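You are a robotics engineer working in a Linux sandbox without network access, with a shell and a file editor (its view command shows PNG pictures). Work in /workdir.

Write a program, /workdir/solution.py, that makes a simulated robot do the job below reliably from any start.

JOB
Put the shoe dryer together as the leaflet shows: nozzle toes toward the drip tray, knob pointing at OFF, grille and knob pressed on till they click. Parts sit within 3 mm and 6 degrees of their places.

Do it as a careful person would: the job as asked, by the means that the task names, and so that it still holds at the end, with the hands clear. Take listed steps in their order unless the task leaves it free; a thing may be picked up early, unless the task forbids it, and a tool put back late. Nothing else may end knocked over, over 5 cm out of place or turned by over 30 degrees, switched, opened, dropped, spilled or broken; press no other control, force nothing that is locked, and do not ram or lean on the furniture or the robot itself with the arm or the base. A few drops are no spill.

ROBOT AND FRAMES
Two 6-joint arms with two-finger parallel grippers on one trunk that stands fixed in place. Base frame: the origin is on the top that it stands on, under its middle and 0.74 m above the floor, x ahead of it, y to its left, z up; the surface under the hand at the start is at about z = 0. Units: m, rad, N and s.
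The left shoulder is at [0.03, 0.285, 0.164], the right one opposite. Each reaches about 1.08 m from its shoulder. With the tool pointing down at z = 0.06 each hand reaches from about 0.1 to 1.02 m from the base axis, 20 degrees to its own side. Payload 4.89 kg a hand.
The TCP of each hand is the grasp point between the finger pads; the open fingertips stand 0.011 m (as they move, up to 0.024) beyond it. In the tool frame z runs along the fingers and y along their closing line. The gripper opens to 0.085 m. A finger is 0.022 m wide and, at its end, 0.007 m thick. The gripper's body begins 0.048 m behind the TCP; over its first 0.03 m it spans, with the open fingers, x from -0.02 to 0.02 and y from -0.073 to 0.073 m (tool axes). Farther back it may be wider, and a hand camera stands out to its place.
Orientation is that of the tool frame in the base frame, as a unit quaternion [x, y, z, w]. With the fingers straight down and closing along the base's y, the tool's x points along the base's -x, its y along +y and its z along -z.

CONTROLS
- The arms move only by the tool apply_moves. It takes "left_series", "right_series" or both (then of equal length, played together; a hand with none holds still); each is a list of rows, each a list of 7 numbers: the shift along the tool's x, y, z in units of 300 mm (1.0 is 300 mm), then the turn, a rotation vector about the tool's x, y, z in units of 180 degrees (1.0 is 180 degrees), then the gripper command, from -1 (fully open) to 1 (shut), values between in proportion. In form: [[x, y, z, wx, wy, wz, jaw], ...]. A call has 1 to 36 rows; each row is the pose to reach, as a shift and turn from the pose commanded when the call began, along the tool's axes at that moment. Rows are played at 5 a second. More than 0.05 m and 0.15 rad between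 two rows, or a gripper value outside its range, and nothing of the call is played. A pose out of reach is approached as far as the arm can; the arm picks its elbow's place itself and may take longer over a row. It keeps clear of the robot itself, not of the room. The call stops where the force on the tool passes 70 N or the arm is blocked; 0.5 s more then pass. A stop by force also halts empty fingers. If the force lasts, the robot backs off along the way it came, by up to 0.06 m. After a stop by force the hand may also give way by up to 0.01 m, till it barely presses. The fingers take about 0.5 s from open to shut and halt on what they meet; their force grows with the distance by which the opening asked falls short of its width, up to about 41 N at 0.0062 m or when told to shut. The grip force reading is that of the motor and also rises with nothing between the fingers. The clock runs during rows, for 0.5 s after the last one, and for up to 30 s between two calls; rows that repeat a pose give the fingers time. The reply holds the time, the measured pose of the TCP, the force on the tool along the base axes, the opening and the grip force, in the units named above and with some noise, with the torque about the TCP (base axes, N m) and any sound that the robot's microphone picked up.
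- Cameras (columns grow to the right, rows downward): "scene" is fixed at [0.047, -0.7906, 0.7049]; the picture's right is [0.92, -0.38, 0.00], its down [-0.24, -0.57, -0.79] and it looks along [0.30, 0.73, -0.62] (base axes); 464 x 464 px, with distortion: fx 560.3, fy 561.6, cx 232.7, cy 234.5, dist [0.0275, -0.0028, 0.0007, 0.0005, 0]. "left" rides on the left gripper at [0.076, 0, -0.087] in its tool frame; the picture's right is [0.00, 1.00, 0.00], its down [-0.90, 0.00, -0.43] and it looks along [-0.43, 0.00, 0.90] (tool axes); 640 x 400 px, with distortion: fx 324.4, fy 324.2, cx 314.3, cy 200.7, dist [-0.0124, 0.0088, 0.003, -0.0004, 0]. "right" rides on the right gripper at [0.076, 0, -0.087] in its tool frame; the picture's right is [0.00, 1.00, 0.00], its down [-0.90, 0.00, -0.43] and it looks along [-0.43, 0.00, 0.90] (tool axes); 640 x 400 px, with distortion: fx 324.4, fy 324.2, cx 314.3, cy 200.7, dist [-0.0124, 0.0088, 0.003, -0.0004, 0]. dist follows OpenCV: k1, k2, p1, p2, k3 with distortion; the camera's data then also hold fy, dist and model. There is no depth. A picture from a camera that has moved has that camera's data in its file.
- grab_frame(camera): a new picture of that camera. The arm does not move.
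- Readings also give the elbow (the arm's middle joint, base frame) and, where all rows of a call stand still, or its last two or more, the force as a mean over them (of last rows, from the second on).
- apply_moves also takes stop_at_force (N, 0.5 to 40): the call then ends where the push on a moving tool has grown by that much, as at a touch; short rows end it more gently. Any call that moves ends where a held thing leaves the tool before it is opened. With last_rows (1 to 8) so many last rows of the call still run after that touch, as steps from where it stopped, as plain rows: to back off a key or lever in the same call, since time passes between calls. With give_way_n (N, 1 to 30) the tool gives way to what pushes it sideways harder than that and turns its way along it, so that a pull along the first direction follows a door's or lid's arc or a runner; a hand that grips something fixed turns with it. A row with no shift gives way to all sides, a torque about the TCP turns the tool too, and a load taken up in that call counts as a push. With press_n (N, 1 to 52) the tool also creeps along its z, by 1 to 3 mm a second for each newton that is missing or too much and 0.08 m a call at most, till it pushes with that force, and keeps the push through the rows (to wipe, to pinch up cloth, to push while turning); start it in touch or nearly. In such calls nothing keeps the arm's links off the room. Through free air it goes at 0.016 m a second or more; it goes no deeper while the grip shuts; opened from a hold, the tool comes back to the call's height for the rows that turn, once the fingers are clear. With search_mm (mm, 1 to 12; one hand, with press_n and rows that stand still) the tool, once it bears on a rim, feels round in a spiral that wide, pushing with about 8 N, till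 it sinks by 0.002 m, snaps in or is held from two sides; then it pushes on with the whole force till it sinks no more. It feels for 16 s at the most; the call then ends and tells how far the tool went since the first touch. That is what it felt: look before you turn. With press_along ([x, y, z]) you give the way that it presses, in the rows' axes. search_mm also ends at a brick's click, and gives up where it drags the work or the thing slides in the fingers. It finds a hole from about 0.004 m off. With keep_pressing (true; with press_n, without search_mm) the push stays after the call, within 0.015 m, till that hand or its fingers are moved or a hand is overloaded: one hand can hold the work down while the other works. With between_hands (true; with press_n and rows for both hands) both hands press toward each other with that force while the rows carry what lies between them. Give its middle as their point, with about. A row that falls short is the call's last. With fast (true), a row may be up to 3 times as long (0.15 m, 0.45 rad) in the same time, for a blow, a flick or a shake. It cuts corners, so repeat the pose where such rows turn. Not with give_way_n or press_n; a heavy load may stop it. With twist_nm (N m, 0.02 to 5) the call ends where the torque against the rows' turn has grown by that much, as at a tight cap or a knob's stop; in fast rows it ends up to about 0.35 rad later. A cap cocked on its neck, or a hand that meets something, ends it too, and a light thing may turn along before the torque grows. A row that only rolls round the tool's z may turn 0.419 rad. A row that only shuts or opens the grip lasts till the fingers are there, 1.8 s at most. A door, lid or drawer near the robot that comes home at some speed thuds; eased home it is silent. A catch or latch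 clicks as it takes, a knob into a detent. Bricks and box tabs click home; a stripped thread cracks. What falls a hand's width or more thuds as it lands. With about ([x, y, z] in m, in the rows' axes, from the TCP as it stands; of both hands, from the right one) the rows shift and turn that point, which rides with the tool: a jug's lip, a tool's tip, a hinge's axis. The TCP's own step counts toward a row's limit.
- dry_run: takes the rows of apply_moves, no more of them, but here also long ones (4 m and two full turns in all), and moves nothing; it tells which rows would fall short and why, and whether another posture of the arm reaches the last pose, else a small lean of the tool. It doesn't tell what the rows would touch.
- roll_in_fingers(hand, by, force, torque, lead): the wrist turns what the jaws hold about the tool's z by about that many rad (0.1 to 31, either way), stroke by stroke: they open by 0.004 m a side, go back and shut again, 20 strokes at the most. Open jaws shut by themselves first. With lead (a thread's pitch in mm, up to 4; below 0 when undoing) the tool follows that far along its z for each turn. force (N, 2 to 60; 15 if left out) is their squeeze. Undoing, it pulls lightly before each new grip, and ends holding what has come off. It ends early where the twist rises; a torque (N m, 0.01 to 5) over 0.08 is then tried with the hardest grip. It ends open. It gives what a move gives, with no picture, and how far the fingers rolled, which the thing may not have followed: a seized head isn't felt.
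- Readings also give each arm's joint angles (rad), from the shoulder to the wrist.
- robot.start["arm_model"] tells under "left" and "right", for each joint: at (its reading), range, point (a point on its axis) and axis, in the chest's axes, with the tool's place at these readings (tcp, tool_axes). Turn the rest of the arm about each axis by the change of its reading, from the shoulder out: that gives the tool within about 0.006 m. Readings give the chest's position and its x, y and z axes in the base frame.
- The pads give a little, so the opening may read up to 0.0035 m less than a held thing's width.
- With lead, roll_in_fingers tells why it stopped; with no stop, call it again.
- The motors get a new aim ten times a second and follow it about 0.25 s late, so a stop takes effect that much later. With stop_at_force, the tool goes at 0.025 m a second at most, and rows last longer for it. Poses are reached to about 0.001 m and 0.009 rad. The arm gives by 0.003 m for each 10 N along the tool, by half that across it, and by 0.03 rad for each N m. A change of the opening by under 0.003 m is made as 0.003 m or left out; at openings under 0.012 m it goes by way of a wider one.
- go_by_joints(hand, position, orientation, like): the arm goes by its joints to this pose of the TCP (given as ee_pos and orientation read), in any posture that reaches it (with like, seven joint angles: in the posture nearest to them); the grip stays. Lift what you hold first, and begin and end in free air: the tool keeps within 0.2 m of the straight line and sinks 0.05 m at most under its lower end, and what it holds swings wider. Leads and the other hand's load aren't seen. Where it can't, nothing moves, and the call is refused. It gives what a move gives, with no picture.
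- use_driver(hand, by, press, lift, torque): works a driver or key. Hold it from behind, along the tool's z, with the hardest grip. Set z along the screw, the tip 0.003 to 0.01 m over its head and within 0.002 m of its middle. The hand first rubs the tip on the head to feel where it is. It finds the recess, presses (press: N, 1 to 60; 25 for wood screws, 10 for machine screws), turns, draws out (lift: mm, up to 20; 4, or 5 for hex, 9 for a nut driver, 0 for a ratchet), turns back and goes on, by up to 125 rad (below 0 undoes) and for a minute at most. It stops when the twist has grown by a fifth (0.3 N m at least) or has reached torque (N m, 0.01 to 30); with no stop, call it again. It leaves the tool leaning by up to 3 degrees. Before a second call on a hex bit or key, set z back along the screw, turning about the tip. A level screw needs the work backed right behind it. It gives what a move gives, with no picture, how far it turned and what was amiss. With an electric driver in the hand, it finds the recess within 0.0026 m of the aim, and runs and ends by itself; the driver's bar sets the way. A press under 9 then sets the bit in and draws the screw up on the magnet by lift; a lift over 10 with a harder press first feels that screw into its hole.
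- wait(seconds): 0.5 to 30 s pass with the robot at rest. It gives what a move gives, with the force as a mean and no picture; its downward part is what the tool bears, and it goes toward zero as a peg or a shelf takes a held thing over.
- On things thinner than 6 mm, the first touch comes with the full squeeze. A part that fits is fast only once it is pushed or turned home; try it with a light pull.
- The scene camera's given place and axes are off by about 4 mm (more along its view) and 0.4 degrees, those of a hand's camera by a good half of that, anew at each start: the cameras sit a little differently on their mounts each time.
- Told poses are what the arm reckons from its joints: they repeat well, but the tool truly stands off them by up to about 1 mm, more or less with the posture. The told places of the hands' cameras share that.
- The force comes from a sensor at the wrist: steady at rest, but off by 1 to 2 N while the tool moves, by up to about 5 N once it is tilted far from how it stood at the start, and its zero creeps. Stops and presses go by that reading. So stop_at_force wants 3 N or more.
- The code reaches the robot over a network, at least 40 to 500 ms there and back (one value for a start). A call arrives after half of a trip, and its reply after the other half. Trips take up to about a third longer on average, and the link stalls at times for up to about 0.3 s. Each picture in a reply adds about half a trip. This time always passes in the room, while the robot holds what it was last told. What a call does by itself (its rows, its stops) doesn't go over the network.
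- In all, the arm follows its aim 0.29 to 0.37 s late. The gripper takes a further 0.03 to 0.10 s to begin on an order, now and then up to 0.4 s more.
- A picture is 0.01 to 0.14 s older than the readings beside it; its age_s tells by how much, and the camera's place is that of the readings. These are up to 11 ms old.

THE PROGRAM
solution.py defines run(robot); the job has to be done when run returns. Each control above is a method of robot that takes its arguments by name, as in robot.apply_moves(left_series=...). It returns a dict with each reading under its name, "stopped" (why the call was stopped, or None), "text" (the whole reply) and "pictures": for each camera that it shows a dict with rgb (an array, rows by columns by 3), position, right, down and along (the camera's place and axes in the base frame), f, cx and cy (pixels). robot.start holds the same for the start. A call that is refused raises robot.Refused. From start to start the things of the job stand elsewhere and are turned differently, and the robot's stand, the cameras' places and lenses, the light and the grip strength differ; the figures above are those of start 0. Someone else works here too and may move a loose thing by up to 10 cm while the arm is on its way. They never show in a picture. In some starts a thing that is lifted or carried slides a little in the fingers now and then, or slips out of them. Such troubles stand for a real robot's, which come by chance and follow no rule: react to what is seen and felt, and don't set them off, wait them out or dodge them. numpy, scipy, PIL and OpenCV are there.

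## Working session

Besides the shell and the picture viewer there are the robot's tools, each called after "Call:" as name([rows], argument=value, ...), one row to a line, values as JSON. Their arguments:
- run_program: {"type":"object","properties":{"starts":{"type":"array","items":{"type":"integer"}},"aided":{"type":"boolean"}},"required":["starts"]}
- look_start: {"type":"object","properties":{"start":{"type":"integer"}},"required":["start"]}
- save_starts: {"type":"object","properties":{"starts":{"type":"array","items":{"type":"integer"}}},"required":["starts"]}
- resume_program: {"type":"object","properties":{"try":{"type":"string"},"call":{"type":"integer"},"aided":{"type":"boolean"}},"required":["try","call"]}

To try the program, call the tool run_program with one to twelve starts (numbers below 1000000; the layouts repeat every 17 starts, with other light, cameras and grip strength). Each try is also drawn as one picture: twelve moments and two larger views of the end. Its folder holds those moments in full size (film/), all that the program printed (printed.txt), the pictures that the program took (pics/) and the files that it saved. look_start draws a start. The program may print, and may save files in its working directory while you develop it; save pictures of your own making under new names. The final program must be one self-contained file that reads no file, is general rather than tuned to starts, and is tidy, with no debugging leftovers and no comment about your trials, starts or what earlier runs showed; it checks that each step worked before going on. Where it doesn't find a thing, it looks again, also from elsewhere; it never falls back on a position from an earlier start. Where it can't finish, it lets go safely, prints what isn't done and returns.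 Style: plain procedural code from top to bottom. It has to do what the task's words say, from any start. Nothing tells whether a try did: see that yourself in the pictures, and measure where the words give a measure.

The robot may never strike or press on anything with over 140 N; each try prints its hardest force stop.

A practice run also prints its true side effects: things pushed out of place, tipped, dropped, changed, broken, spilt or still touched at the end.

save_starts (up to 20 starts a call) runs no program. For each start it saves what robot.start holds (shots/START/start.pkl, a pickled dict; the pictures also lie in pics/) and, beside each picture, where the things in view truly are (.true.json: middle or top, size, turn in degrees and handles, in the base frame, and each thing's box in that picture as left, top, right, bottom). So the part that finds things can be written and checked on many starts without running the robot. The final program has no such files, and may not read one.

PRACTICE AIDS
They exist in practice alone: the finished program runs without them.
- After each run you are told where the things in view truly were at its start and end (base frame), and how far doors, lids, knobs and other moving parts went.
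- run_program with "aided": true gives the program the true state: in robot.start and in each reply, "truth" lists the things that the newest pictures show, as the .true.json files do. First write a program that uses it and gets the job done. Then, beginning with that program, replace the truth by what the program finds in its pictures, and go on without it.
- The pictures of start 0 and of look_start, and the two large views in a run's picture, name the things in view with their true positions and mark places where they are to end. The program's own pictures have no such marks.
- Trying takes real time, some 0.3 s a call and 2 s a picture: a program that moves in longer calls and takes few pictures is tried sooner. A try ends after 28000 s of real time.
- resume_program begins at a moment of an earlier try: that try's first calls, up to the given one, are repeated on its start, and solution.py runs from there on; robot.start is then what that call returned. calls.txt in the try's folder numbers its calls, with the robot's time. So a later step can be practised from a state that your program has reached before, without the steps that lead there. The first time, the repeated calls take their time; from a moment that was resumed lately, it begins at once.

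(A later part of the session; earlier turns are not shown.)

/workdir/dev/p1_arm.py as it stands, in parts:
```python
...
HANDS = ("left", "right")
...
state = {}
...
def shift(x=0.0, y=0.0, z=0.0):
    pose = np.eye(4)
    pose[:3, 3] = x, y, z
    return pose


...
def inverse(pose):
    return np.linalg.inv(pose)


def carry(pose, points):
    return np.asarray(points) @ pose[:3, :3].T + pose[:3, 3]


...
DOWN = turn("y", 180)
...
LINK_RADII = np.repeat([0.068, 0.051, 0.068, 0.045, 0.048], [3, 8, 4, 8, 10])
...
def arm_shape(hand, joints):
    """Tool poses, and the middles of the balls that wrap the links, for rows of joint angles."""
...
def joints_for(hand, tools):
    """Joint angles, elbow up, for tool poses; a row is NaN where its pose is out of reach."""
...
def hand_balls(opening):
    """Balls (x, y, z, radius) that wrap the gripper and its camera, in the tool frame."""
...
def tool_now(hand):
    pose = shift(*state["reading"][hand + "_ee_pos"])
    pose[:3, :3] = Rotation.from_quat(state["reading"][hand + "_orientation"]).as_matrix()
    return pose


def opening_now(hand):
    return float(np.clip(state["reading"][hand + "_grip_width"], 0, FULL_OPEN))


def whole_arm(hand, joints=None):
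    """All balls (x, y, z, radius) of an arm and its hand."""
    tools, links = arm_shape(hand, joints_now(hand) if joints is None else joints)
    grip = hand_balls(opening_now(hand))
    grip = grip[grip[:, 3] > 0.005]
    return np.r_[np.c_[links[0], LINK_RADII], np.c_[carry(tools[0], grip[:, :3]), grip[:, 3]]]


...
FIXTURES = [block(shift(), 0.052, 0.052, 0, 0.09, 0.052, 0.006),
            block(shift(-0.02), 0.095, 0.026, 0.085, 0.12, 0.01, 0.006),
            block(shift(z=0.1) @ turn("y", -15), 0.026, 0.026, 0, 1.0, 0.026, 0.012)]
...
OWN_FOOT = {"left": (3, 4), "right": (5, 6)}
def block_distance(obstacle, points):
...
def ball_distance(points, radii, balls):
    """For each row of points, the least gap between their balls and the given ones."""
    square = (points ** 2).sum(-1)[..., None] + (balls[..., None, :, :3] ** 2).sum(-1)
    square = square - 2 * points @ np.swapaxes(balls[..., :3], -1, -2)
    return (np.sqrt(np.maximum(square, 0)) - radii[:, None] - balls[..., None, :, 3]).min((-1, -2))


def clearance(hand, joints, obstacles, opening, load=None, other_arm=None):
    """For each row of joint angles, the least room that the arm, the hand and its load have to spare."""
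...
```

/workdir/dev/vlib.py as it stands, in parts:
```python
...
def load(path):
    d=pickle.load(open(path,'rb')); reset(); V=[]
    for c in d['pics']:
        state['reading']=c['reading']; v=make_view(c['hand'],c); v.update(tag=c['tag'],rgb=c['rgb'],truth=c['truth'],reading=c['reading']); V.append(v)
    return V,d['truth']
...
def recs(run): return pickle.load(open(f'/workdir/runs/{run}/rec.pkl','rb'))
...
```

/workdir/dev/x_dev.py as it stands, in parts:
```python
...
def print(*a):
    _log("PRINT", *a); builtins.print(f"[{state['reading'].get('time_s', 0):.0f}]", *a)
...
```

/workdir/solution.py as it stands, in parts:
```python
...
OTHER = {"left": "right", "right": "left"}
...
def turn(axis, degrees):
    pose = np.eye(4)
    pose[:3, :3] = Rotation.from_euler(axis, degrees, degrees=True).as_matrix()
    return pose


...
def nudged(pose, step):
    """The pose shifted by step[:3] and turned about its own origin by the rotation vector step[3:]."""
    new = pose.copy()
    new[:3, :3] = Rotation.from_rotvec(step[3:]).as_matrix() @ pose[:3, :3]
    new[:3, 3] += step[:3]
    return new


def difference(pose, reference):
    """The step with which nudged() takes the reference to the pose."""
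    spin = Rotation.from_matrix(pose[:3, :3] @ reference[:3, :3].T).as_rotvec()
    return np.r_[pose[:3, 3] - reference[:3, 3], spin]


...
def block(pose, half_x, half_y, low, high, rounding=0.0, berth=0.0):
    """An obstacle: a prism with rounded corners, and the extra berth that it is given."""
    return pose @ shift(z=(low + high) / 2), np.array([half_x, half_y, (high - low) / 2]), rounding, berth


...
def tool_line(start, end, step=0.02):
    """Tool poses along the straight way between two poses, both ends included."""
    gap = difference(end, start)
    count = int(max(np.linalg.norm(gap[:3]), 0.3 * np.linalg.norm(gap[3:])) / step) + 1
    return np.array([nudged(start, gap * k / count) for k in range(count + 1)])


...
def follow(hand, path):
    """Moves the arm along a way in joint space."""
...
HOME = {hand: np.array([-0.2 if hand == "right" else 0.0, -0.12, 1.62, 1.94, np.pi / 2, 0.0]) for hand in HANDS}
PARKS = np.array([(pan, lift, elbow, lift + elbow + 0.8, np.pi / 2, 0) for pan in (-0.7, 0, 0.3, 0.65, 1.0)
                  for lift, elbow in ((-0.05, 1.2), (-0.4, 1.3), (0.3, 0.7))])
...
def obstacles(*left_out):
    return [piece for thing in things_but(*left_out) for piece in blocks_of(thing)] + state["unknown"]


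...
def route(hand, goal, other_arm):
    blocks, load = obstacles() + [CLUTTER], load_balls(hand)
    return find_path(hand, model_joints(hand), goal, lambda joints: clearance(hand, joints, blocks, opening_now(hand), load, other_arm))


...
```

```bash
cd /workdir && cat dev/vlib.py | head -80; cat > dev/t2.py <<'E'
exec(open('/workdir/dev/vlib.py').read())
R=recs('014_start11')
for r in R:
    if r['call']==192: break
print(r['call'], r['reading']['left_joint angles'], r['reading']['right_joint angles'], r['reading']['left_orientation'], r['reading']['text'][:900])
state.update(r['state']); state['reading']=r['reading']
T=tool_now('left')
for z in (0.159,0.12,0.084,0.05,0.02):
    T2=T.copy(); T2[2,3]=z
    q=joints_for('left',T2); tools,links=arm_shape('left',q)
    g=hand_balls(0.042); pts=np.r_[links[0],carry(tools[0],g[:,:3])]; rad=np.r_[LINK_RADII,g[:,3]]
    out=[]
    for i,f in enumerate(FIXTURES):
        if i in (3,4): continue
        d=block_distance(f,pts)+f[3]-rad; out.append((i,int(d.argmin()),round(d.min()*1000)))
    print(z,np.round(q,2),clearance('left',q,[],0.042),out, ball_distance(pts[None],rad,whole_arm('right')))
E
OMP_NUM_THREADS=1 python3 dev/t2.py
```

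```text
import pickle,glob,time,sys
for f in [f[:-3].split('/')[-1] for f in sorted(glob.glob('/workdir/dev/p[0-9]_*.py'))]: exec(open(f'/workdir/dev/{f}.py').read())
def reset(): state.update({'mount':{},'told mount':{},'calibrated':set(),'held':{},'table tint':{},'views':[],'right edge':.66,'far wall':.69,'left wall':.54})
def load(path):
    d=pickle.load(open(path,'rb')); reset(); V=[]
    for c in d['pics']:
        state['reading']=c['reading']; v=make_view(c['hand'],c); v.update(tag=c['tag'],rgb=c['rgb'],truth=c['truth'],reading=c['reading']); V.append(v)
    return V,d['truth']
def loadpk(path):
    c=pickle.load(open(path,'rb')); h=c['hand']; r=dict(pickle.load(open('/workdir/shots/0/start.pkl','rb')))
    for k in('ee_pos','orientation','grip_width','joint angles'): r[h+'_'+k]=c[k]
    r[OTHER[h]+'_joint angles']=[-2.5,-.5,0,1,1,1.5,0]
    state['reading']=r; v=make_view(h,c); v['rgb']=c['rgb']; v['tag']=path.split('/')[-1]; return v
KIND={'dryer body':'body','fan wheel':'wheel','charcoal filter':'filter','drip tray':'tray','air tube':'tube','shoe nozzle':'nozzle','fan grille':'grille','timer knob':'knob','dryer leaflet':'leaflet'}
def true_pose(t):
    k=KIND[t['name']]; P=shift(*t['centre'][:2])@turn('z',t['yaw'])
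    if k=='body': P=P@shift(y=.03)
    if k=='nozzle': P=P@shift(y=.014)
    if k=='filter' and t['tilt']: P=P@shift(z=.007)@turn('y',90)@shift(z=-.027)
    return P
def draw(view,found,scale=3,size=None,gam=.7):
    px=found['pixels']; lo=np.maximum(px.min(0)-12,0).astype(int); hi=np.minimum(px.max(0)+12,[639,399]).astype(int)
    if size: scale=size/max(hi-lo)
    im=(255*(view['rgb'][lo[1]:hi[1],lo[0]:hi[0],::-1]/255.)**gam).astype('u1'); im=cv2.resize(im,None,fx=scale,fy=scale,interpolation=cv2.INTER_CUBIC)
    for p,g in zip(px,found['good']):
        cv2.circle(im,tuple(map(int,np.round(((p-lo+.5)*scale-.5)*16))),14,(0,255,0) if g else (0,0,255),-1,cv2.LINE_AA,4)
    if size: o=np.zeros((size,size,3),'u1'); o[:im.shape[0],:im.shape[1]]=im[:size,:size]; im=o
    return im
def sheet(ims,cols,name='a'):
    H=max(i.shape[0] for i in ims);W=max(i.shape[1] for i in ims)
    o=np.zeros((H*((len(ims)+cols-1)//cols),W*cols,3),np.uint8)
    for k,i in enumerate(ims): o[k//cols*H:k//cols*H+i.shape[0],k%cols*W:k%cols*W+i.shape[1]]=i
    cv2.imwrite('/workdir/pics/'+name+'.png',o)
def measure(make,par,obs,spread,sig=None,rounds=3,spans=(7,4,3),fixed=()):
    """obs: list of [views,pose]; fits dims in par (dict, mm)"""
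    keys=[k for k in par if k not in fixed]; p0=dict(par); anchors=[o[1] for o in obs]
    for it in range(rounds):
        m=make({k:v/1000 for k,v in par.items()}); dm=[make({j:(v+(.05 if j==k else 0))/1000 for j,v in par.items()}) for k in keys]
        A=np.diag([1/(sig or 3)**2]*len(keys)); b=A@np.array([p0[k]-par[k] for k in keys]); res=[]
        for o,an in zip(obs,anchors):
            r=fit_model(o[0],m,o[1],spread,spans=spans,anchor=an); r=fit_model(o[0],m,r['pose'],spread,spans=(3,),anchor=an); o[1]=r['pose']; res.append(r)
            Js,Jp,w,y=[],[],[],[]
            for f in r['each']:
                if not f: continue
                e=f['edge']; t=(np.linalg.norm(f['local']-m['from'][e],axis=1)/np.linalg.norm(m['to'][e]-m['from'][e],axis=1))[:,None]
                Js.append(np.stack([(((d['from'][e]*(1-t)+d['to'][e]*t-f['local'])@o[1][:3,:3].T)*f['slope'][:,:3]).sum(1)/.05 for d in dm],1)); Jp.append(f['slope']); w.append(f['weight']); y.append(f['place'])
            if not Js: continue
            Js,Jp,w,y=map(np.concatenate,(Js,Jp,w,y)); Pr=np.diag(1/np.square(spread)); Hp=np.linalg.inv(Jp.T@(Jp*w[:,None])+Pr); C=Js.T@(Jp*w[:,None])
            A+=Js.T@(Js*w[:,None])-C@Hp@C.T; b+=Js.T@(w*y)-C@Hp@(Jp.T@(w*y)-Pr@difference(o[1],an))
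        d=np.linalg.solve(A,b)
        for k,x in zip(keys,d): par[k]+=x
    sd=np.sqrt(np.diag(np.linalg.inv(A)))
    print(' '.join(f'{k}={par[k]:.2f}({s:.2f})' for k,s in zip(keys,sd)),'support',np.mean([r['support'] for r in res]).round(2))
    return res
_cp=camera_pose
def camera_pose(view): return view['camera'] if 'camera' in view else _cp(view)
RUNS=['007_start0','007_start9','007_start13']+[f'008_start{k}' for k in(1,2,3,4,5,6,7,8,10,11,12,16)]
def cached():
    C=pickle.load(open('/workdir/dev/cache.pkl','rb'))
    for V,T in C.values():
        for v in V: v['image']=cv2.GaussianBlur(np.asarray(v['rgb'],np.float32),(0,0),.6); v['load']=[]
    return C
import copy
def recs(run): return pickle.load(open(f'/workdir/runs/{run}/rec.pkl','rb'))
def rview(c):
    """restores state and gives the view of a record"""
    state.clear(); state.update(copy.deepcopy(c['state'])); state['reading']=c['reading']
    rgb=cv2.imdecode(np.frombuffer(c['png'],'u1'),1)[...,::-1]; v=make_view(c['hand'],dict(c,rgb=rgb)); v.update(rgb=rgb,tag=c['tag'],truth=c['truth'])
    held=state['held'].get(c['hand'])
    if held: v['load']=[{'kind':held['kind'],'pose':v['tool']@held['in hand']}]
    return v
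def overlay(view,kind,pose,size=400,others=()):
    f=edge_profiles(view,MODELS[kind],pose,others,3)
    if f is None: return np.zeros((size,size,3),'u1')
    f['good']=((np.abs(f['offsets'])<1.3)&(f['merit']>.25)).any(1); return draw(view,f,size=size)
def full(v,items,k=1.3):
    """items: (kind,pose,others)"""
    im=(255*(v['rgb'][...,::-1]/255.)**.75).astype('u1').copy(); im=cv2.resize(im,None,fx=k,fy=k,interpolation=cv2.INTER_CUBIC)
    for kind,pose,others in items:
        f=edge_profiles(v,MODELS[kind],pose,others,3)
192 [1.246, 0.747, 0.0, 1.014, 1.761, 1.574, -0.483] [1.002, -0.051, 0.0, 1.201, 1.951, 1.574, 0.003] [0.762, 0.648, 0.002, 0.0] time_s: 396.4
left_ee_pos: [0.1801, -0.3555, 0.1591]
left_orientation: [0.762, 0.648, 0.002, 0.0]
left_ft_force: [0.2, 1.1, -0.2]
left_ft_torque: [-0.16, 0.03, -0.01]
left_grip_width: 0.0421
left_grasp_force: 0.1
left_joint angles: [1.246, 0.747, 0.0, 1.014, 1.761, 1.574, -0.483]
left_elbow: [0.145, 0.1439, 0.476]
right_ee_pos: [0.2606, 0.1403, 0.6515]
right_orientation: [-0.44, 0.809, 0.187, 0.342]
right_ft_force: [1.1, -2.2, 1.2]
right_ft_torque: [0.12, 0.16, 0.2]
right_grip_width: 0.0436
right_grasp_force: 0.0
right_joint angles: [1.002, -0.051, 0.0, 1.201, 1.951, 1.574, 0.003]
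right_elbow: [0.0429, -0.4341, 0.5882]
left joints allow a turn about the tool's z of: [2.443, -3.491]
chest position: [-0.0001, -0.0001, 0.164]
chest axes: [[1.0, 0.0, 0.0], [0.0, 1.0, 0.0], [0.0, 0.0, 1.0]]
0.159 [[ 1.25  0.75  1.01  1.76  1.57 -0.49]] [0.01368387] [(0, 5, 244), (1, 6, 241), (2, 14, 47), (5, 67, 93), (6, 65, 23)] [0.06821458]
0.12 [[ 1.25  0.77  1.07  1.84  1.57 -0.49]] [0.00939301] [(0, 6, 239), (1, 6, 237), (2, 14, 42), (5, 67, 59), (6, 65, 18)] [0.06229828]
0.084 [[ 1.25  0.8   1.12  1.92  1.57 -0.49]] [0.00939301] [(0, 6, 234), (1, 7, 230), (2, 14, 37), (5, 67, 36), (6, 65, 18)] [0.05600958]
0.05 [[ 1.25  0.83  1.15  1.98  1.57 -0.49]] [0.00939301] [(0, 6, 227), (1, 7, 223), (2, 14, 32), (5, 80, 25), (6, 65, 18)] [0.05813228]
0.02 [[ 1.25  0.87  1.17  2.04  1.57 -0.49]] [-0.00092109] [(0, 6, 221), (1, 7, 215), (2, 14, 27), (5, 80, 12), (6, 65, 18)] [0.06629031]
```

```bash
cd /workdir && cat > dev/x_dry.py <<'E'

import pickle
def run(robot):
    state.clear()
    state.update({"robot": robot, "reading": robot.start, "jaw": {hand: -1.0 for hand in HANDS}, "far wall":2,"left wall":2})
    def dry(hand,poses):
        o=tool_now(hand); rows=[]
        for p in poses:
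            s=inverse(o)@p; rows.append([*map(float,s[:3,3]/.3),*map(float,Rotation.from_matrix(s[:3,:3]).as_rotvec()/np.pi),-1.0])
        return robot.dry_run(**{hand+'_series':rows})
    T=shift(.179,-.355,.3); T[:3,:3]=Rotation.from_quat([.762,.648,.002,0]).as_matrix()
    r=dry('left',[shift(z=-dz)@T for dz in (0,.1,.15,.2,.22,.24,.26,.28)])
    print({k:v for k,v in r.items() if k not in('pictures',)})
    T=shift(.179,-.355,.3)@DOWN
    r=dry('left',[shift(z=-dz)@T for dz in (0,.1,.15,.2,.22,.24,.26,.28)])
    print(r['text'])
    T=shift(.1,.0,.3)@DOWN
    r=dry('left',[shift(z=-dz)@T for dz in (0,.1,.15,.2,.22,.24,.26,.28)])
    print(r['text'])
E
cat dev/p1_arm.py dev/x_dry.py > solution.py
```

```text
(no output)
```

Call:
run_program(starts=[11])

```text
start 11: the program ran to its end; ended at 0 s after 3 calls; force stops 0; side effects: none; picture: runs/015_start11/film.png
truly, at the start (base frame, m): dryer body middle [0.282, -0.067, 0.04], turned 90.0 degrees; fan wheel middle [0.165, -0.506, 0.014], turned -42.0 degrees; charcoal filter middle [0.059, 0.257, 0.027], turned -1.0 degrees; drip tray middle [0.233, 0.263, 0.011], turned -90.0 degrees; air tube middle [0.442, 0.341, 0.048], turned 157.0 degrees; air tube middle [0.137, 0.12, 0.048], turned -57.0 degrees; air tube middle [0.442, -0.014, 0.048], turned -5.0 degrees; air tube middle [0.382, 0.249, 0.048], turned -35.0 degrees; shoe nozzle middle [0.368, -0.284, 0.049], turned -66.0 degrees; shoe nozzle middle [0.489, -0.332, 0.049], turned -172.0 degrees; fan grille middle [0.18, -0.355, 0.012], turned -11.0 degrees; timer knob middle [0.277, -0.382, 0.01], turned 30.0 degrees; dryer leaflet middle [0.616, -0.036, 0.133], turned -91.0 degrees
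truly, at the end (base frame, m): dryer body middle [0.282, -0.067, 0.04], turned 90.0 degrees; fan wheel middle [0.165, -0.506, 0.014], turned -42.0 degrees; charcoal filter middle [0.059, 0.257, 0.027], turned -1.0 degrees; drip tray middle [0.233, 0.263, 0.011], turned -90.0 degrees; air tube middle [0.442, 0.341, 0.048], turned 157.0 degrees; air tube middle [0.137, 0.12, 0.048], turned -57.0 degrees; air tube middle [0.442, -0.014, 0.048], turned -5.0 degrees; air tube middle [0.382, 0.249, 0.048], turned -35.0 degrees; shoe nozzle middle [0.368, -0.284, 0.049], turned -66.0 degrees; shoe nozzle middle [0.489, -0.332, 0.049], turned -172.0 degrees; fan grille middle [0.18, -0.355, 0.012], turned -11.0 degrees; timer knob middle [0.277, -0.382, 0.01], turned 30.0 degrees; dryer leaflet middle [0.616, -0.036, 0.133], turned -91.0 degrees
{'stopped': None, 'text': 'left hand would fall short: row 1, 2, 3, 4, 5, 6, 7, 8 (row 1: the arm would meet the other arm; short by 0.041 m and 0.105 rad; no clear posture reaches the last pose from here)', 'left hand would fall short': 'row 1, 2, 3, 4, 5, 6, 7, 8 (row 1: the arm would meet the other arm; short by 0.041 m and 0.105 rad; no clear posture reaches the last pose from here)'}
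left hand would fall short: row 1, 2, 3, 4, 5, 6, 7, 8 (row 1: the arm would meet the other arm; short by 0.041 m and 0.0 rad; no clear posture reaches the last pose from here; it does with the tool turned by [0.0, 0.524, 0.0] rad about the base axes)
left hand would fall short: row 7, 8 (row 7: the arm would meet the robot's body; short by 0.021 m and 0.0 rad; no clear posture reaches the last pose from here; it does with the tool turned by [-0.192, 0.192, 0.0] rad about the base axes)
```

```bash
cd /workdir && cat > dev/x_dry.py <<'E'

import pickle,re
def run(robot):
    state.clear()
    state.update({"robot": robot, "reading": robot.start, "jaw": {hand: -1.0 for hand in HANDS}, "far wall":.69,"left wall":.54,"things":[],"held":{},"unknown":[block(shift(0.7, 0.02), 0.27, 0.36, 0, 0.275)],"parked":set()})
    OUT=[]; rnd=np.random.default_rng(1)
    def dry(hand,poses):
        o=tool_now(hand); rows=[]
        for p in poses:
            s=inverse(o)@p; rows.append([*map(float,s[:3,3]/.3),*map(float,Rotation.from_matrix(s[:3,:3]).as_rotvec()/np.pi),state['jaw'][hand]])
        r=robot.dry_run(**{hand+'_series':rows})
        OUT.append(dict(hand=hand,poses=np.array(poses),text=r['text'],reading={k:v for k,v in state['reading'].items() if k not in('pictures','arm_model')}))
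        return r['text']
    def fan(hand,n):
        o=tool_now(hand)
        for k in range(n):
            g=shift(rnd.uniform(-.02,.45),rnd.uniform(-.55,.55),rnd.choice([.02,.06,rnd.uniform(.02,.4)]))@turn('z',rnd.uniform(-180,180))@DOWN
            if k%2: g=g@turn('y',rnd.uniform(-50,50))
            top=g.copy(); top[2,3]=max(.22,g[2,3])
            gap=difference(top,o)
            poses=[nudged(o,gap*t) for t in np.linspace(0,1,21)[1:]]+[shift(z=(g[2,3]-top[2,3])*t)@top for t in np.linspace(0,1,17)[1:]]
            try: dry(hand,poses)
            except robot.Refused as e: pass
    def to(hand,q):
        p=route(hand,q,whole_arm(OTHER[hand]))
        if p: follow(hand,p)
        return bool(p)
    try:
        T=shift(.179,-.355,.159); T[:3,:3]=Rotation.from_quat([.762,.648,.002,0]).as_matrix()
        print(to('right',np.array([1.0,-.05,1.2,1.95,np.pi/2,0])), to('left',joints_for('left',T)[0]))
        print(dry('left',[shift(z=-dz)@T for dz in np.arange(0,.14,.01)]))
        for yaw in (45,90,135,180):
            print(yaw,dry('left',[shift(z=.1)@T,shift(z=.1)@T@turn('z',yaw)]+[shift(z=-dz)@T@turn('z',yaw) for dz in np.arange(0,.14,.01)]))
        fan('left',60)
        print(to('right',np.array([.65,-.4,1.3,1.7,np.pi/2,0])))
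        print(dry('left',[shift(z=-dz)@T for dz in np.arange(0,.14,.01)]))
        fan('left',60)
        print(to('left',HOME['left']))
        for hand in HANDS:
            for q in [HOME[OTHER[hand]]]+[PARKS[k] for k in (0,1,4,8,10,12)]:
                if clearance(OTHER[hand],q,obstacles(),.085)[0]>.01 and to(OTHER[hand],q): fan(hand,60)
            to(OTHER[hand],HOME[OTHER[hand]])
    finally:
        pickle.dump(OUT,open('dry.pkl','wb'))
E
cat dev/p[1-6]_*.py dev/x_dry.py > solution.py
```

```text
(no output)
```

Call:
run_program(starts=[11])

```text
start 11: the program crashed; ended at 17 s after 68 calls; force stops 0; side effects: none; picture: runs/016_start11/film.png
truly, at the start (base frame, m): dryer body middle [0.282, -0.067, 0.04], turned 90.0 degrees; fan wheel middle [0.165, -0.506, 0.014], turned -42.0 degrees; charcoal filter middle [0.059, 0.257, 0.027], turned -1.0 degrees; drip tray middle [0.233, 0.263, 0.011], turned -90.0 degrees; air tube middle [0.442, 0.341, 0.048], turned 157.0 degrees; air tube middle [0.137, 0.12, 0.048], turned -57.0 degrees; air tube middle [0.442, -0.014, 0.048], turned -5.0 degrees; air tube middle [0.382, 0.249, 0.048], turned -35.0 degrees; shoe nozzle middle [0.368, -0.284, 0.049], turned -66.0 degrees; shoe nozzle middle [0.489, -0.332, 0.049], turned -172.0 degrees; fan grille middle [0.18, -0.355, 0.012], turned -11.0 degrees; timer knob middle [0.277, -0.382, 0.01], turned 30.0 degrees; dryer leaflet middle [0.616, -0.036, 0.133], turned -91.0 degrees
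truly, at the end (base frame, m): dryer body middle [0.282, -0.067, 0.04], turned 90.0 degrees; fan wheel middle [0.165, -0.506, 0.014], turned -42.0 degrees; charcoal filter middle [0.059, 0.257, 0.027], turned -1.0 degrees; air tube middle [0.442, 0.341, 0.048], turned 157.0 degrees; air tube middle [0.382, 0.249, 0.048], turned -35.0 degrees; shoe nozzle middle [0.368, -0.284, 0.049], turned -66.0 degrees; shoe nozzle middle [0.489, -0.332, 0.049], turned -172.0 degrees; fan grille middle [0.18, -0.355, 0.012], turned -11.0 degrees; timer knob middle [0.277, -0.382, 0.01], turned 30.0 degrees
True True
left hand would fall short: row 3, 4, 5, 6, 7, 8, 9, 10, 11, 12, 13, 14, 15 (row 3: the arm would meet the other arm; short by 0.01 m and 0.0 rad; no clear posture reaches the last pose from here)
45 left hand would fall short: row 12, 13, 14, 15, 16, 17 (row 12: the arm would meet the other arm; short by 0.006 m and 0.0 rad; another posture of the arm reaches the last pose)
90 left hand would fall short: row 15, 16, 17 (row 15: the arm would meet the robot's body; short by 0.004 m and 0.0 rad; no clear posture reaches the last pose from here; it does with the tool turned by [-0.157, 0.209, 0.0] rad about the base axes)
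135 left hand would fall short: row 3, 4, 5, 6, 7, 8, 9, 10, 11, 12, 13, 14, 15, 16, 17 (row 3: the arm would meet the other arm; short by 0.022 m and 0.0 rad; no clear posture reaches the last pose from here)
180 left hand would fall short: row 5, 6, 7, 8, 9, 10, 11, 12, 13, 14, 15, 16, 17 (row 5: the arm would meet the other arm; short by 0.01 m and 0.0 rad; no clear posture reaches the last pose from here)
Traceback (most recent call last):
  File "solution.py", line 1458, in run
    print(to('right',np.array([.65,-.4,1.3,1.7,np.pi/2,0])))
          ~~^^^^^^^^^^^^^^^^^^^^^^^^^^^^^^^^^^^^^^^^^^^^^^^
  File "solution.py", line 1449, in to
    if p: follow(hand,p)
          ~~~~~~^^^^^^^^
  File "solution.py", line 357, in follow
    raise Trouble(f"the {hand} arm fell short of its aim")
<run_path>.Trouble: the right arm fell short of its aim
```

```bash
cd /workdir && cat > dev/t_dry.py <<'E'
exec(open('/workdir/dev/vlib.py').read())
import re
state.update({'far wall':5,'left wall':5})
rows=[]
for run in sys.argv[1:]:
  for d in pickle.load(open(f'/workdir/runs/{run}/dry.pkl','rb')):
    state['reading']=d['reading']; h=d['hand']
    m=re.search(r'\(row (\d+): ([^;]*); short by ([\d.]+) m and ([\d.]+)',d['text'])
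    k=int(m.group(1))-1 if m else len(d['poses'])
    q=joints_for(h,d['poses']); oa=whole_arm(OTHER[h]); op=opening_now(h)
    def dist(q):
        if np.isnan(q).any(): return None
        tools,links=arm_shape(h,q); g=hand_balls(op); pts=np.r_[links[0],carry(tools[0],g[:,:3])]; rad=np.r_[LINK_RADII,g[:,3]]
        fx=[]
        for i,f in enumerate(FIXTURES):
            dd=block_distance(f,pts)+f[3]-rad; dd[:23 if i in OWN_FOOT[h] else 4]=9; fx.append((round(dd.min()*1000),i,int(dd.argmin())))
        D=np.linalg.norm(pts[:,None]-oa[:,:3],axis=2)-rad[:,None]-oa[:,3]; i,j=np.unravel_index(D.argmin(),D.shape)
        return min(fx),(round(D.min()*1000),int(i),int(j)),round(clearance(h,q,[],op,None,oa)[0]*1000)
    if m and not np.isnan(q[:k+1]).any():
        a=dist(q[k]); 
        if a[2]>0: print(h[0],m.group(2)[-22:],m.group(3),m.group(4),'fix',a[0],'arm',a[1],'clear',a[2],np.round(d['poses'][k][:3,3],2), np.round(q[k],2))
E
OMP_NUM_THREADS=1 python3 dev/t_dry.py 016_start11
```

```text
l uld meet the other arm 0.01 0.0 fix (11, 6, 80) arm (46, 80, 0) clear 5 [ 0.18 -0.36  0.14] [ 1.25  0.76  1.05  1.81  1.57 -0.48]
l  meet the robot's body 0.004 0.0 fix (13, 6, 39) arm (56, 39, 0) clear 4 [ 0.18 -0.36  0.04] [ 1.25  0.84  1.16  2.    1.57 -2.06]
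l uld meet the other arm 0.01 0.0 fix (10, 6, 36) arm (46, 60, 0) clear 1 [ 0.18 -0.36  0.14] [1.25 0.76 1.05 1.81 1.57 2.66]
l uld meet the other arm 0.008 0.087 fix (8, 6, 80) arm (44, 80, 0) clear 2 [ 0.17 -0.34  0.16] [ 1.25  0.71  1.07  1.78  1.58 -0.34]
l uld meet the other arm 0.005 0.07 fix (10, 6, 79) arm (42, 80, 0) clear 4 [ 0.15 -0.37  0.17] [ 1.28  0.81  0.87  1.62  1.51 -1.04]
```

```bash
cd /workdir && python3 - <<'E'
s=open('dev/x_dry.py').read()
a=s.index("    def fan(hand,n):"); b=s.index("    def to(hand,q):")
s=s[:a]+'''    def fan(hand,n):
        o=tool_now(hand); oa=whole_arm(OTHER[hand]); op=opening_now(hand)
        for k in range(n*12):
            if n<=0: break
            g=shift(rnd.uniform(-.02,.45),rnd.uniform(-.55,.55),rnd.choice([.02,.06,rnd.uniform(.02,.4)]))@turn('z',rnd.uniform(-180,180))@DOWN
            if k%2: g=g@turn('y',rnd.uniform(-50,50))
            top=g.copy(); top[2,3]=max(.22,g[2,3])
            poses=np.r_[tool_line(o,top,.004),tool_line(top,g,.004)]
            q=joints_for(hand,poses); state['far wall']=state['left wall']=3
            c=clearance(hand,q,[],op,None,oa); state['far wall']=.69;state['left wall']=.54
            bad=np.flatnonzero(c<0)
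            if not len(bad) or c[bad[0]]<-.02 or bad[0]<30: continue
            e=bad[0]; idx=np.r_[np.linspace(0,e-22,15)[1:].astype(int),np.arange(e-21,e+1)]
            try: dry(hand,list(poses[idx])); n-=1
            except robot.Refused as e: pass
'''+s[b:]
s=s.replace("        if p: follow(hand,p)\n","        try:\n            if p: follow(hand,p)\n        except Trouble as t: print(t,state['reading']['text'][-300:])\n")
a=s.index("        T=shift(.179"); b=s.index("        for hand in HANDS:")
s=s[:a]+s[b:]
s=s.replace("fan(hand,60)","fan(hand,50)")
open('dev/x_dry.py','w').write(s)
E
cat dev/p[1-6]_*.py dev/x_dry.py > solution.py
```

```text
(no output)
```

Call:
run_program(starts=[11])

```text
start 11: the program ran to its end; ended at 81 s after 461 calls; force stops 0; side effects: none; picture: runs/017_start11/film.png
truly, at the start (base frame, m): dryer body middle [0.282, -0.067, 0.04], turned 90.0 degrees; fan wheel middle [0.165, -0.506, 0.014], turned -42.0 degrees; charcoal filter middle [0.059, 0.257, 0.027], turned -1.0 degrees; drip tray middle [0.233, 0.263, 0.011], turned -90.0 degrees; air tube middle [0.442, 0.341, 0.048], turned 157.0 degrees; air tube middle [0.137, 0.12, 0.048], turned -57.0 degrees; air tube middle [0.442, -0.014, 0.048], turned -5.0 degrees; air tube middle [0.382, 0.249, 0.048], turned -35.0 degrees; shoe nozzle middle [0.368, -0.284, 0.049], turned -66.0 degrees; shoe nozzle middle [0.489, -0.332, 0.049], turned -172.0 degrees; fan grille middle [0.18, -0.355, 0.012], turned -11.0 degrees; timer knob middle [0.277, -0.382, 0.01], turned 30.0 degrees; dryer leaflet middle [0.616, -0.036, 0.133], turned -91.0 degrees
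truly, at the end (base frame, m): dryer body middle [0.282, -0.067, 0.04], turned 90.0 degrees; fan wheel middle [0.165, -0.506, 0.014], turned -42.0 degrees; charcoal filter middle [0.059, 0.257, 0.027], turned -1.0 degrees; drip tray middle [0.233, 0.263, 0.011], turned -90.0 degrees; air tube middle [0.137, 0.12, 0.048], turned -57.0 degrees; air tube middle [0.442, -0.014, 0.048], turned -5.0 degrees; shoe nozzle middle [0.368, -0.284, 0.049], turned -66.0 degrees; shoe nozzle middle [0.489, -0.332, 0.049], turned -172.0 degrees; fan grille middle [0.18, -0.355, 0.012], turned -11.0 degrees; timer knob middle [0.277, -0.382, 0.01], turned 30.0 degrees
```

```bash
cd /workdir && OMP_NUM_THREADS=1 python3 dev/t_dry.py 017_start11 > /tmp/o.txt; wc -l /tmp/o.txt; python3 - <<'E'
import re,collections
g=collections.defaultdict(list)
for l in open('/tmp/o.txt'):
    m=re.match(r'(.) (.*?) ([\d.]+) ([\d.]+) fix \((-?\d+), (\d+), (\d+)\) arm \((-?\d+), (\d+), (\d+)\) clear (\d+)',l)
    why=m.group(2)[-12:]; fx,fi,fb,ar,i,j,c=map(int,m.groups()[4:])
    key=(why,'fix',fi,'link%d'%fb if fb<33 else 'hand') if fx<ar-10 else (why,'arm','L%d'%i if i<33 else 'hand','L%d'%j if j<33 else 'hand')
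    g[key].append((min(fx,ar) if key[1]=='arm' else fx,c))
for k in sorted(g): print(k,len(g[k]),sorted(g[k])[-6:])
E
```

```text
79 /tmp/o.txt
('he other arm', 'arm', 'L26', 'L9') 1 [(21, 3)]
('he other arm', 'arm', 'L27', 'L9') 1 [(26, 8)]
('he other arm', 'arm', 'L29', 'L14') 2 [(21, 3), (23, 5)]
('he other arm', 'arm', 'L29', 'L9') 1 [(23, 5)]
('he other arm', 'arm', 'hand', 'L0') 5 [(10, 4), (11, 5), (12, 3), (12, 4), (18, 6)]
('he other arm', 'arm', 'hand', 'L1') 1 [(20, 15)]
('he other arm', 'arm', 'hand', 'L2') 12 [(16, 5), (17, 2), (17, 13), (18, 3), (18, 8), (19, 8)]
('he other arm', 'arm', 'hand', 'L4') 12 [(19, 7), (20, 8), (21, 9), (22, 10), (23, 11), (27, 12)]
('he other arm', 'arm', 'hand', 'L5') 6 [(15, 2), (16, 4), (18, 3), (22, 7), (23, 8), (27, 11)]
('he other arm', 'arm', 'hand', 'L6') 2 [(21, 6), (23, 6)]
('he other arm', 'fix', 4, 'hand') 1 [(9, 3)]
('he other arm', 'fix', 6, 'hand') 1 [(7, 1)]
("robot's body", 'fix', 2, 'link11') 5 [(25, 7), (43, 20), (62, 9), (77, 1), (92, 2)]
("robot's body", 'fix', 2, 'link12') 1 [(32, 7)]
("robot's body", 'fix', 2, 'link14') 2 [(24, 6), (44, 7)]
("robot's body", 'fix', 4, 'hand') 12 [(48, 11), (60, 10), (63, 12), (73, 9), (77, 7), (87, 11)]
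("robot's body", 'fix', 4, 'link23') 7 [(13, 1), (17, 5), (18, 6), (25, 9), (32, 11), (33, 5)]
("robot's body", 'fix', 6, 'hand') 2 [(26, 5), (54, 6)]
("robot's body", 'fix', 6, 'link23') 5 [(21, 6), (22, 8), (26, 5), (26, 6), (31, 7)]
```

```bash
cd /workdir && cat dev/ed.py; cat dev/t_plan2.py; python3 - <<'E'
import pickle
D=pickle.load(open('/workdir/runs/017_start11/dry.pkl','rb'))
print(len(D),{d['text'][:60] for d in D if 'short:' not in d['text']})
E
```

```text
def sub(f,a,b,n=1):
    f='/workdir/dev/'+f; s=open(f).read(); assert s.count(a)>=1,(f,a); open(f,'w').write(s.replace(a,b) if n==0 else s.replace(a,b,n))
def cut(f,a,b,new):
    f='/workdir/dev/'+f; s=open(f).read(); i=s.index(a); j=s.index(b,i) if b else len(s); open(f,'w').write(s[:i]+new+s[j:])
P1,P2,P3,P4,P5,P6,P7,XD='p1_arm.py','p2_fit.py','p3_things.py','p4_find.py','p5_plan.py','p6_look.py','p7_job.py','x_dev.py'
exec(open('/workdir/dev/vlib.py').read())
import json,os
SEATS=[('filter',(-.07,0,.022)),('wheel',(0,0,.022)),('knob',(.07,-.01,.06)),('grille',(0,0,.054)),('tray',(0,-.09,.014))]+[(k,(x,0,z)) for k,z in(('tube',.06),('tube',.135),('nozzle',.21)) for x in(.12,-.12)]
WALL={0:.538,9:.638,13:.638,1:.638,2:.538,3:.538,4:.538,5:.638,6:.538,7:.538,8:.588,10:.538,11:.538,12:.688,16:.638,14:.538,15:.588}
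def layout(s):
    f=[r for r in RUNS if r.endswith(f'start{s}')]
    if f: T=pickle.load(open(f'/workdir/runs/{f[0]}/data.pkl','rb'))['truth']
    else:
        T=[]
        for p in glob.glob(f'/workdir/shots/{s}/pics/*.true.json'):
            j=json.load(open(p)); j=j if isinstance(j,list) else j['things']
            T+=[t for t in j if 'centre' in t and not any(t['name']==u['name'] and t['centre']==u['centre'] for u in T)]
    return [t for t in T if t['name'] in KIND]
if not os.path.exists('/workdir/dev/layouts.pkl'): pickle.dump({s:layout(s) for s in range(17)},open('/workdir/dev/layouts.pkl','wb'))
LAY=pickle.load(open('/workdir/dev/layouts.pkl','rb'))
def setup(s):
    reset(); state.update(reading=pickle.load(open(f'/workdir/shots/{s}/start.pkl','rb')),unknown=[]); state['left wall']=WALL[s]; state['right edge']=1.17-WALL[s]
    state['things']=[{'kind':KIND[t['name']],'pose':true_pose(t)} for t in LAY[s]]; state['body']=[t for t in state['things'] if t['kind']=='body'][0]
if __name__=='__main__':
  for s in map(int,sys.argv[1:]):
    setup(s); out=[]; t0=time.time()
    for k,at in SEATS:
        seat=state['body']['pose']@shift(*at)
        for it in range(5):
            P=[p for p in state['things'] if p['kind']==k and p.get('seat') is None]
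            plans=[(plan_fitting(p,seat),p) for p in P]; plans=[x for x in plans if x[0]]
            if plans:
                pl,p=max(plans,key=lambda x:x[0]['score']); p['pose']=pl['goal']; p['seat']=1; out.append(f"{k[:2]}:{pl['hand'][0]}{pl['score']*1000:.0f}"+('n' if pl['opening']-pl['width']<.012 else '')+('w' if pl['merit']<1 else '')); break
            t1=time.time(); h=next((h for h in(plan_help(p,seat) for p in P) if h),None)
            if not h: out.append(k+' STUCK' if P else k+' absent'); [p.update(seat=1,pose=seat) for p in P[:1]]; break
            out.append(f"[move {h[0]['kind']} {h[0]['pose'][:2,3].round(2)} {h[1]['hand'][0]} tilt{h[1]['tilt']} w{h[1]['width']} ->{h[1]['goal'][:2,3].round(2)} {time.time()-t1:.1f}s]"); h[0]['pose']=h[1]['goal']
    print(s,' '.join(out),f'{time.time()-t0:.1f}s',flush=True)
450 {'every row is in reach'}
```

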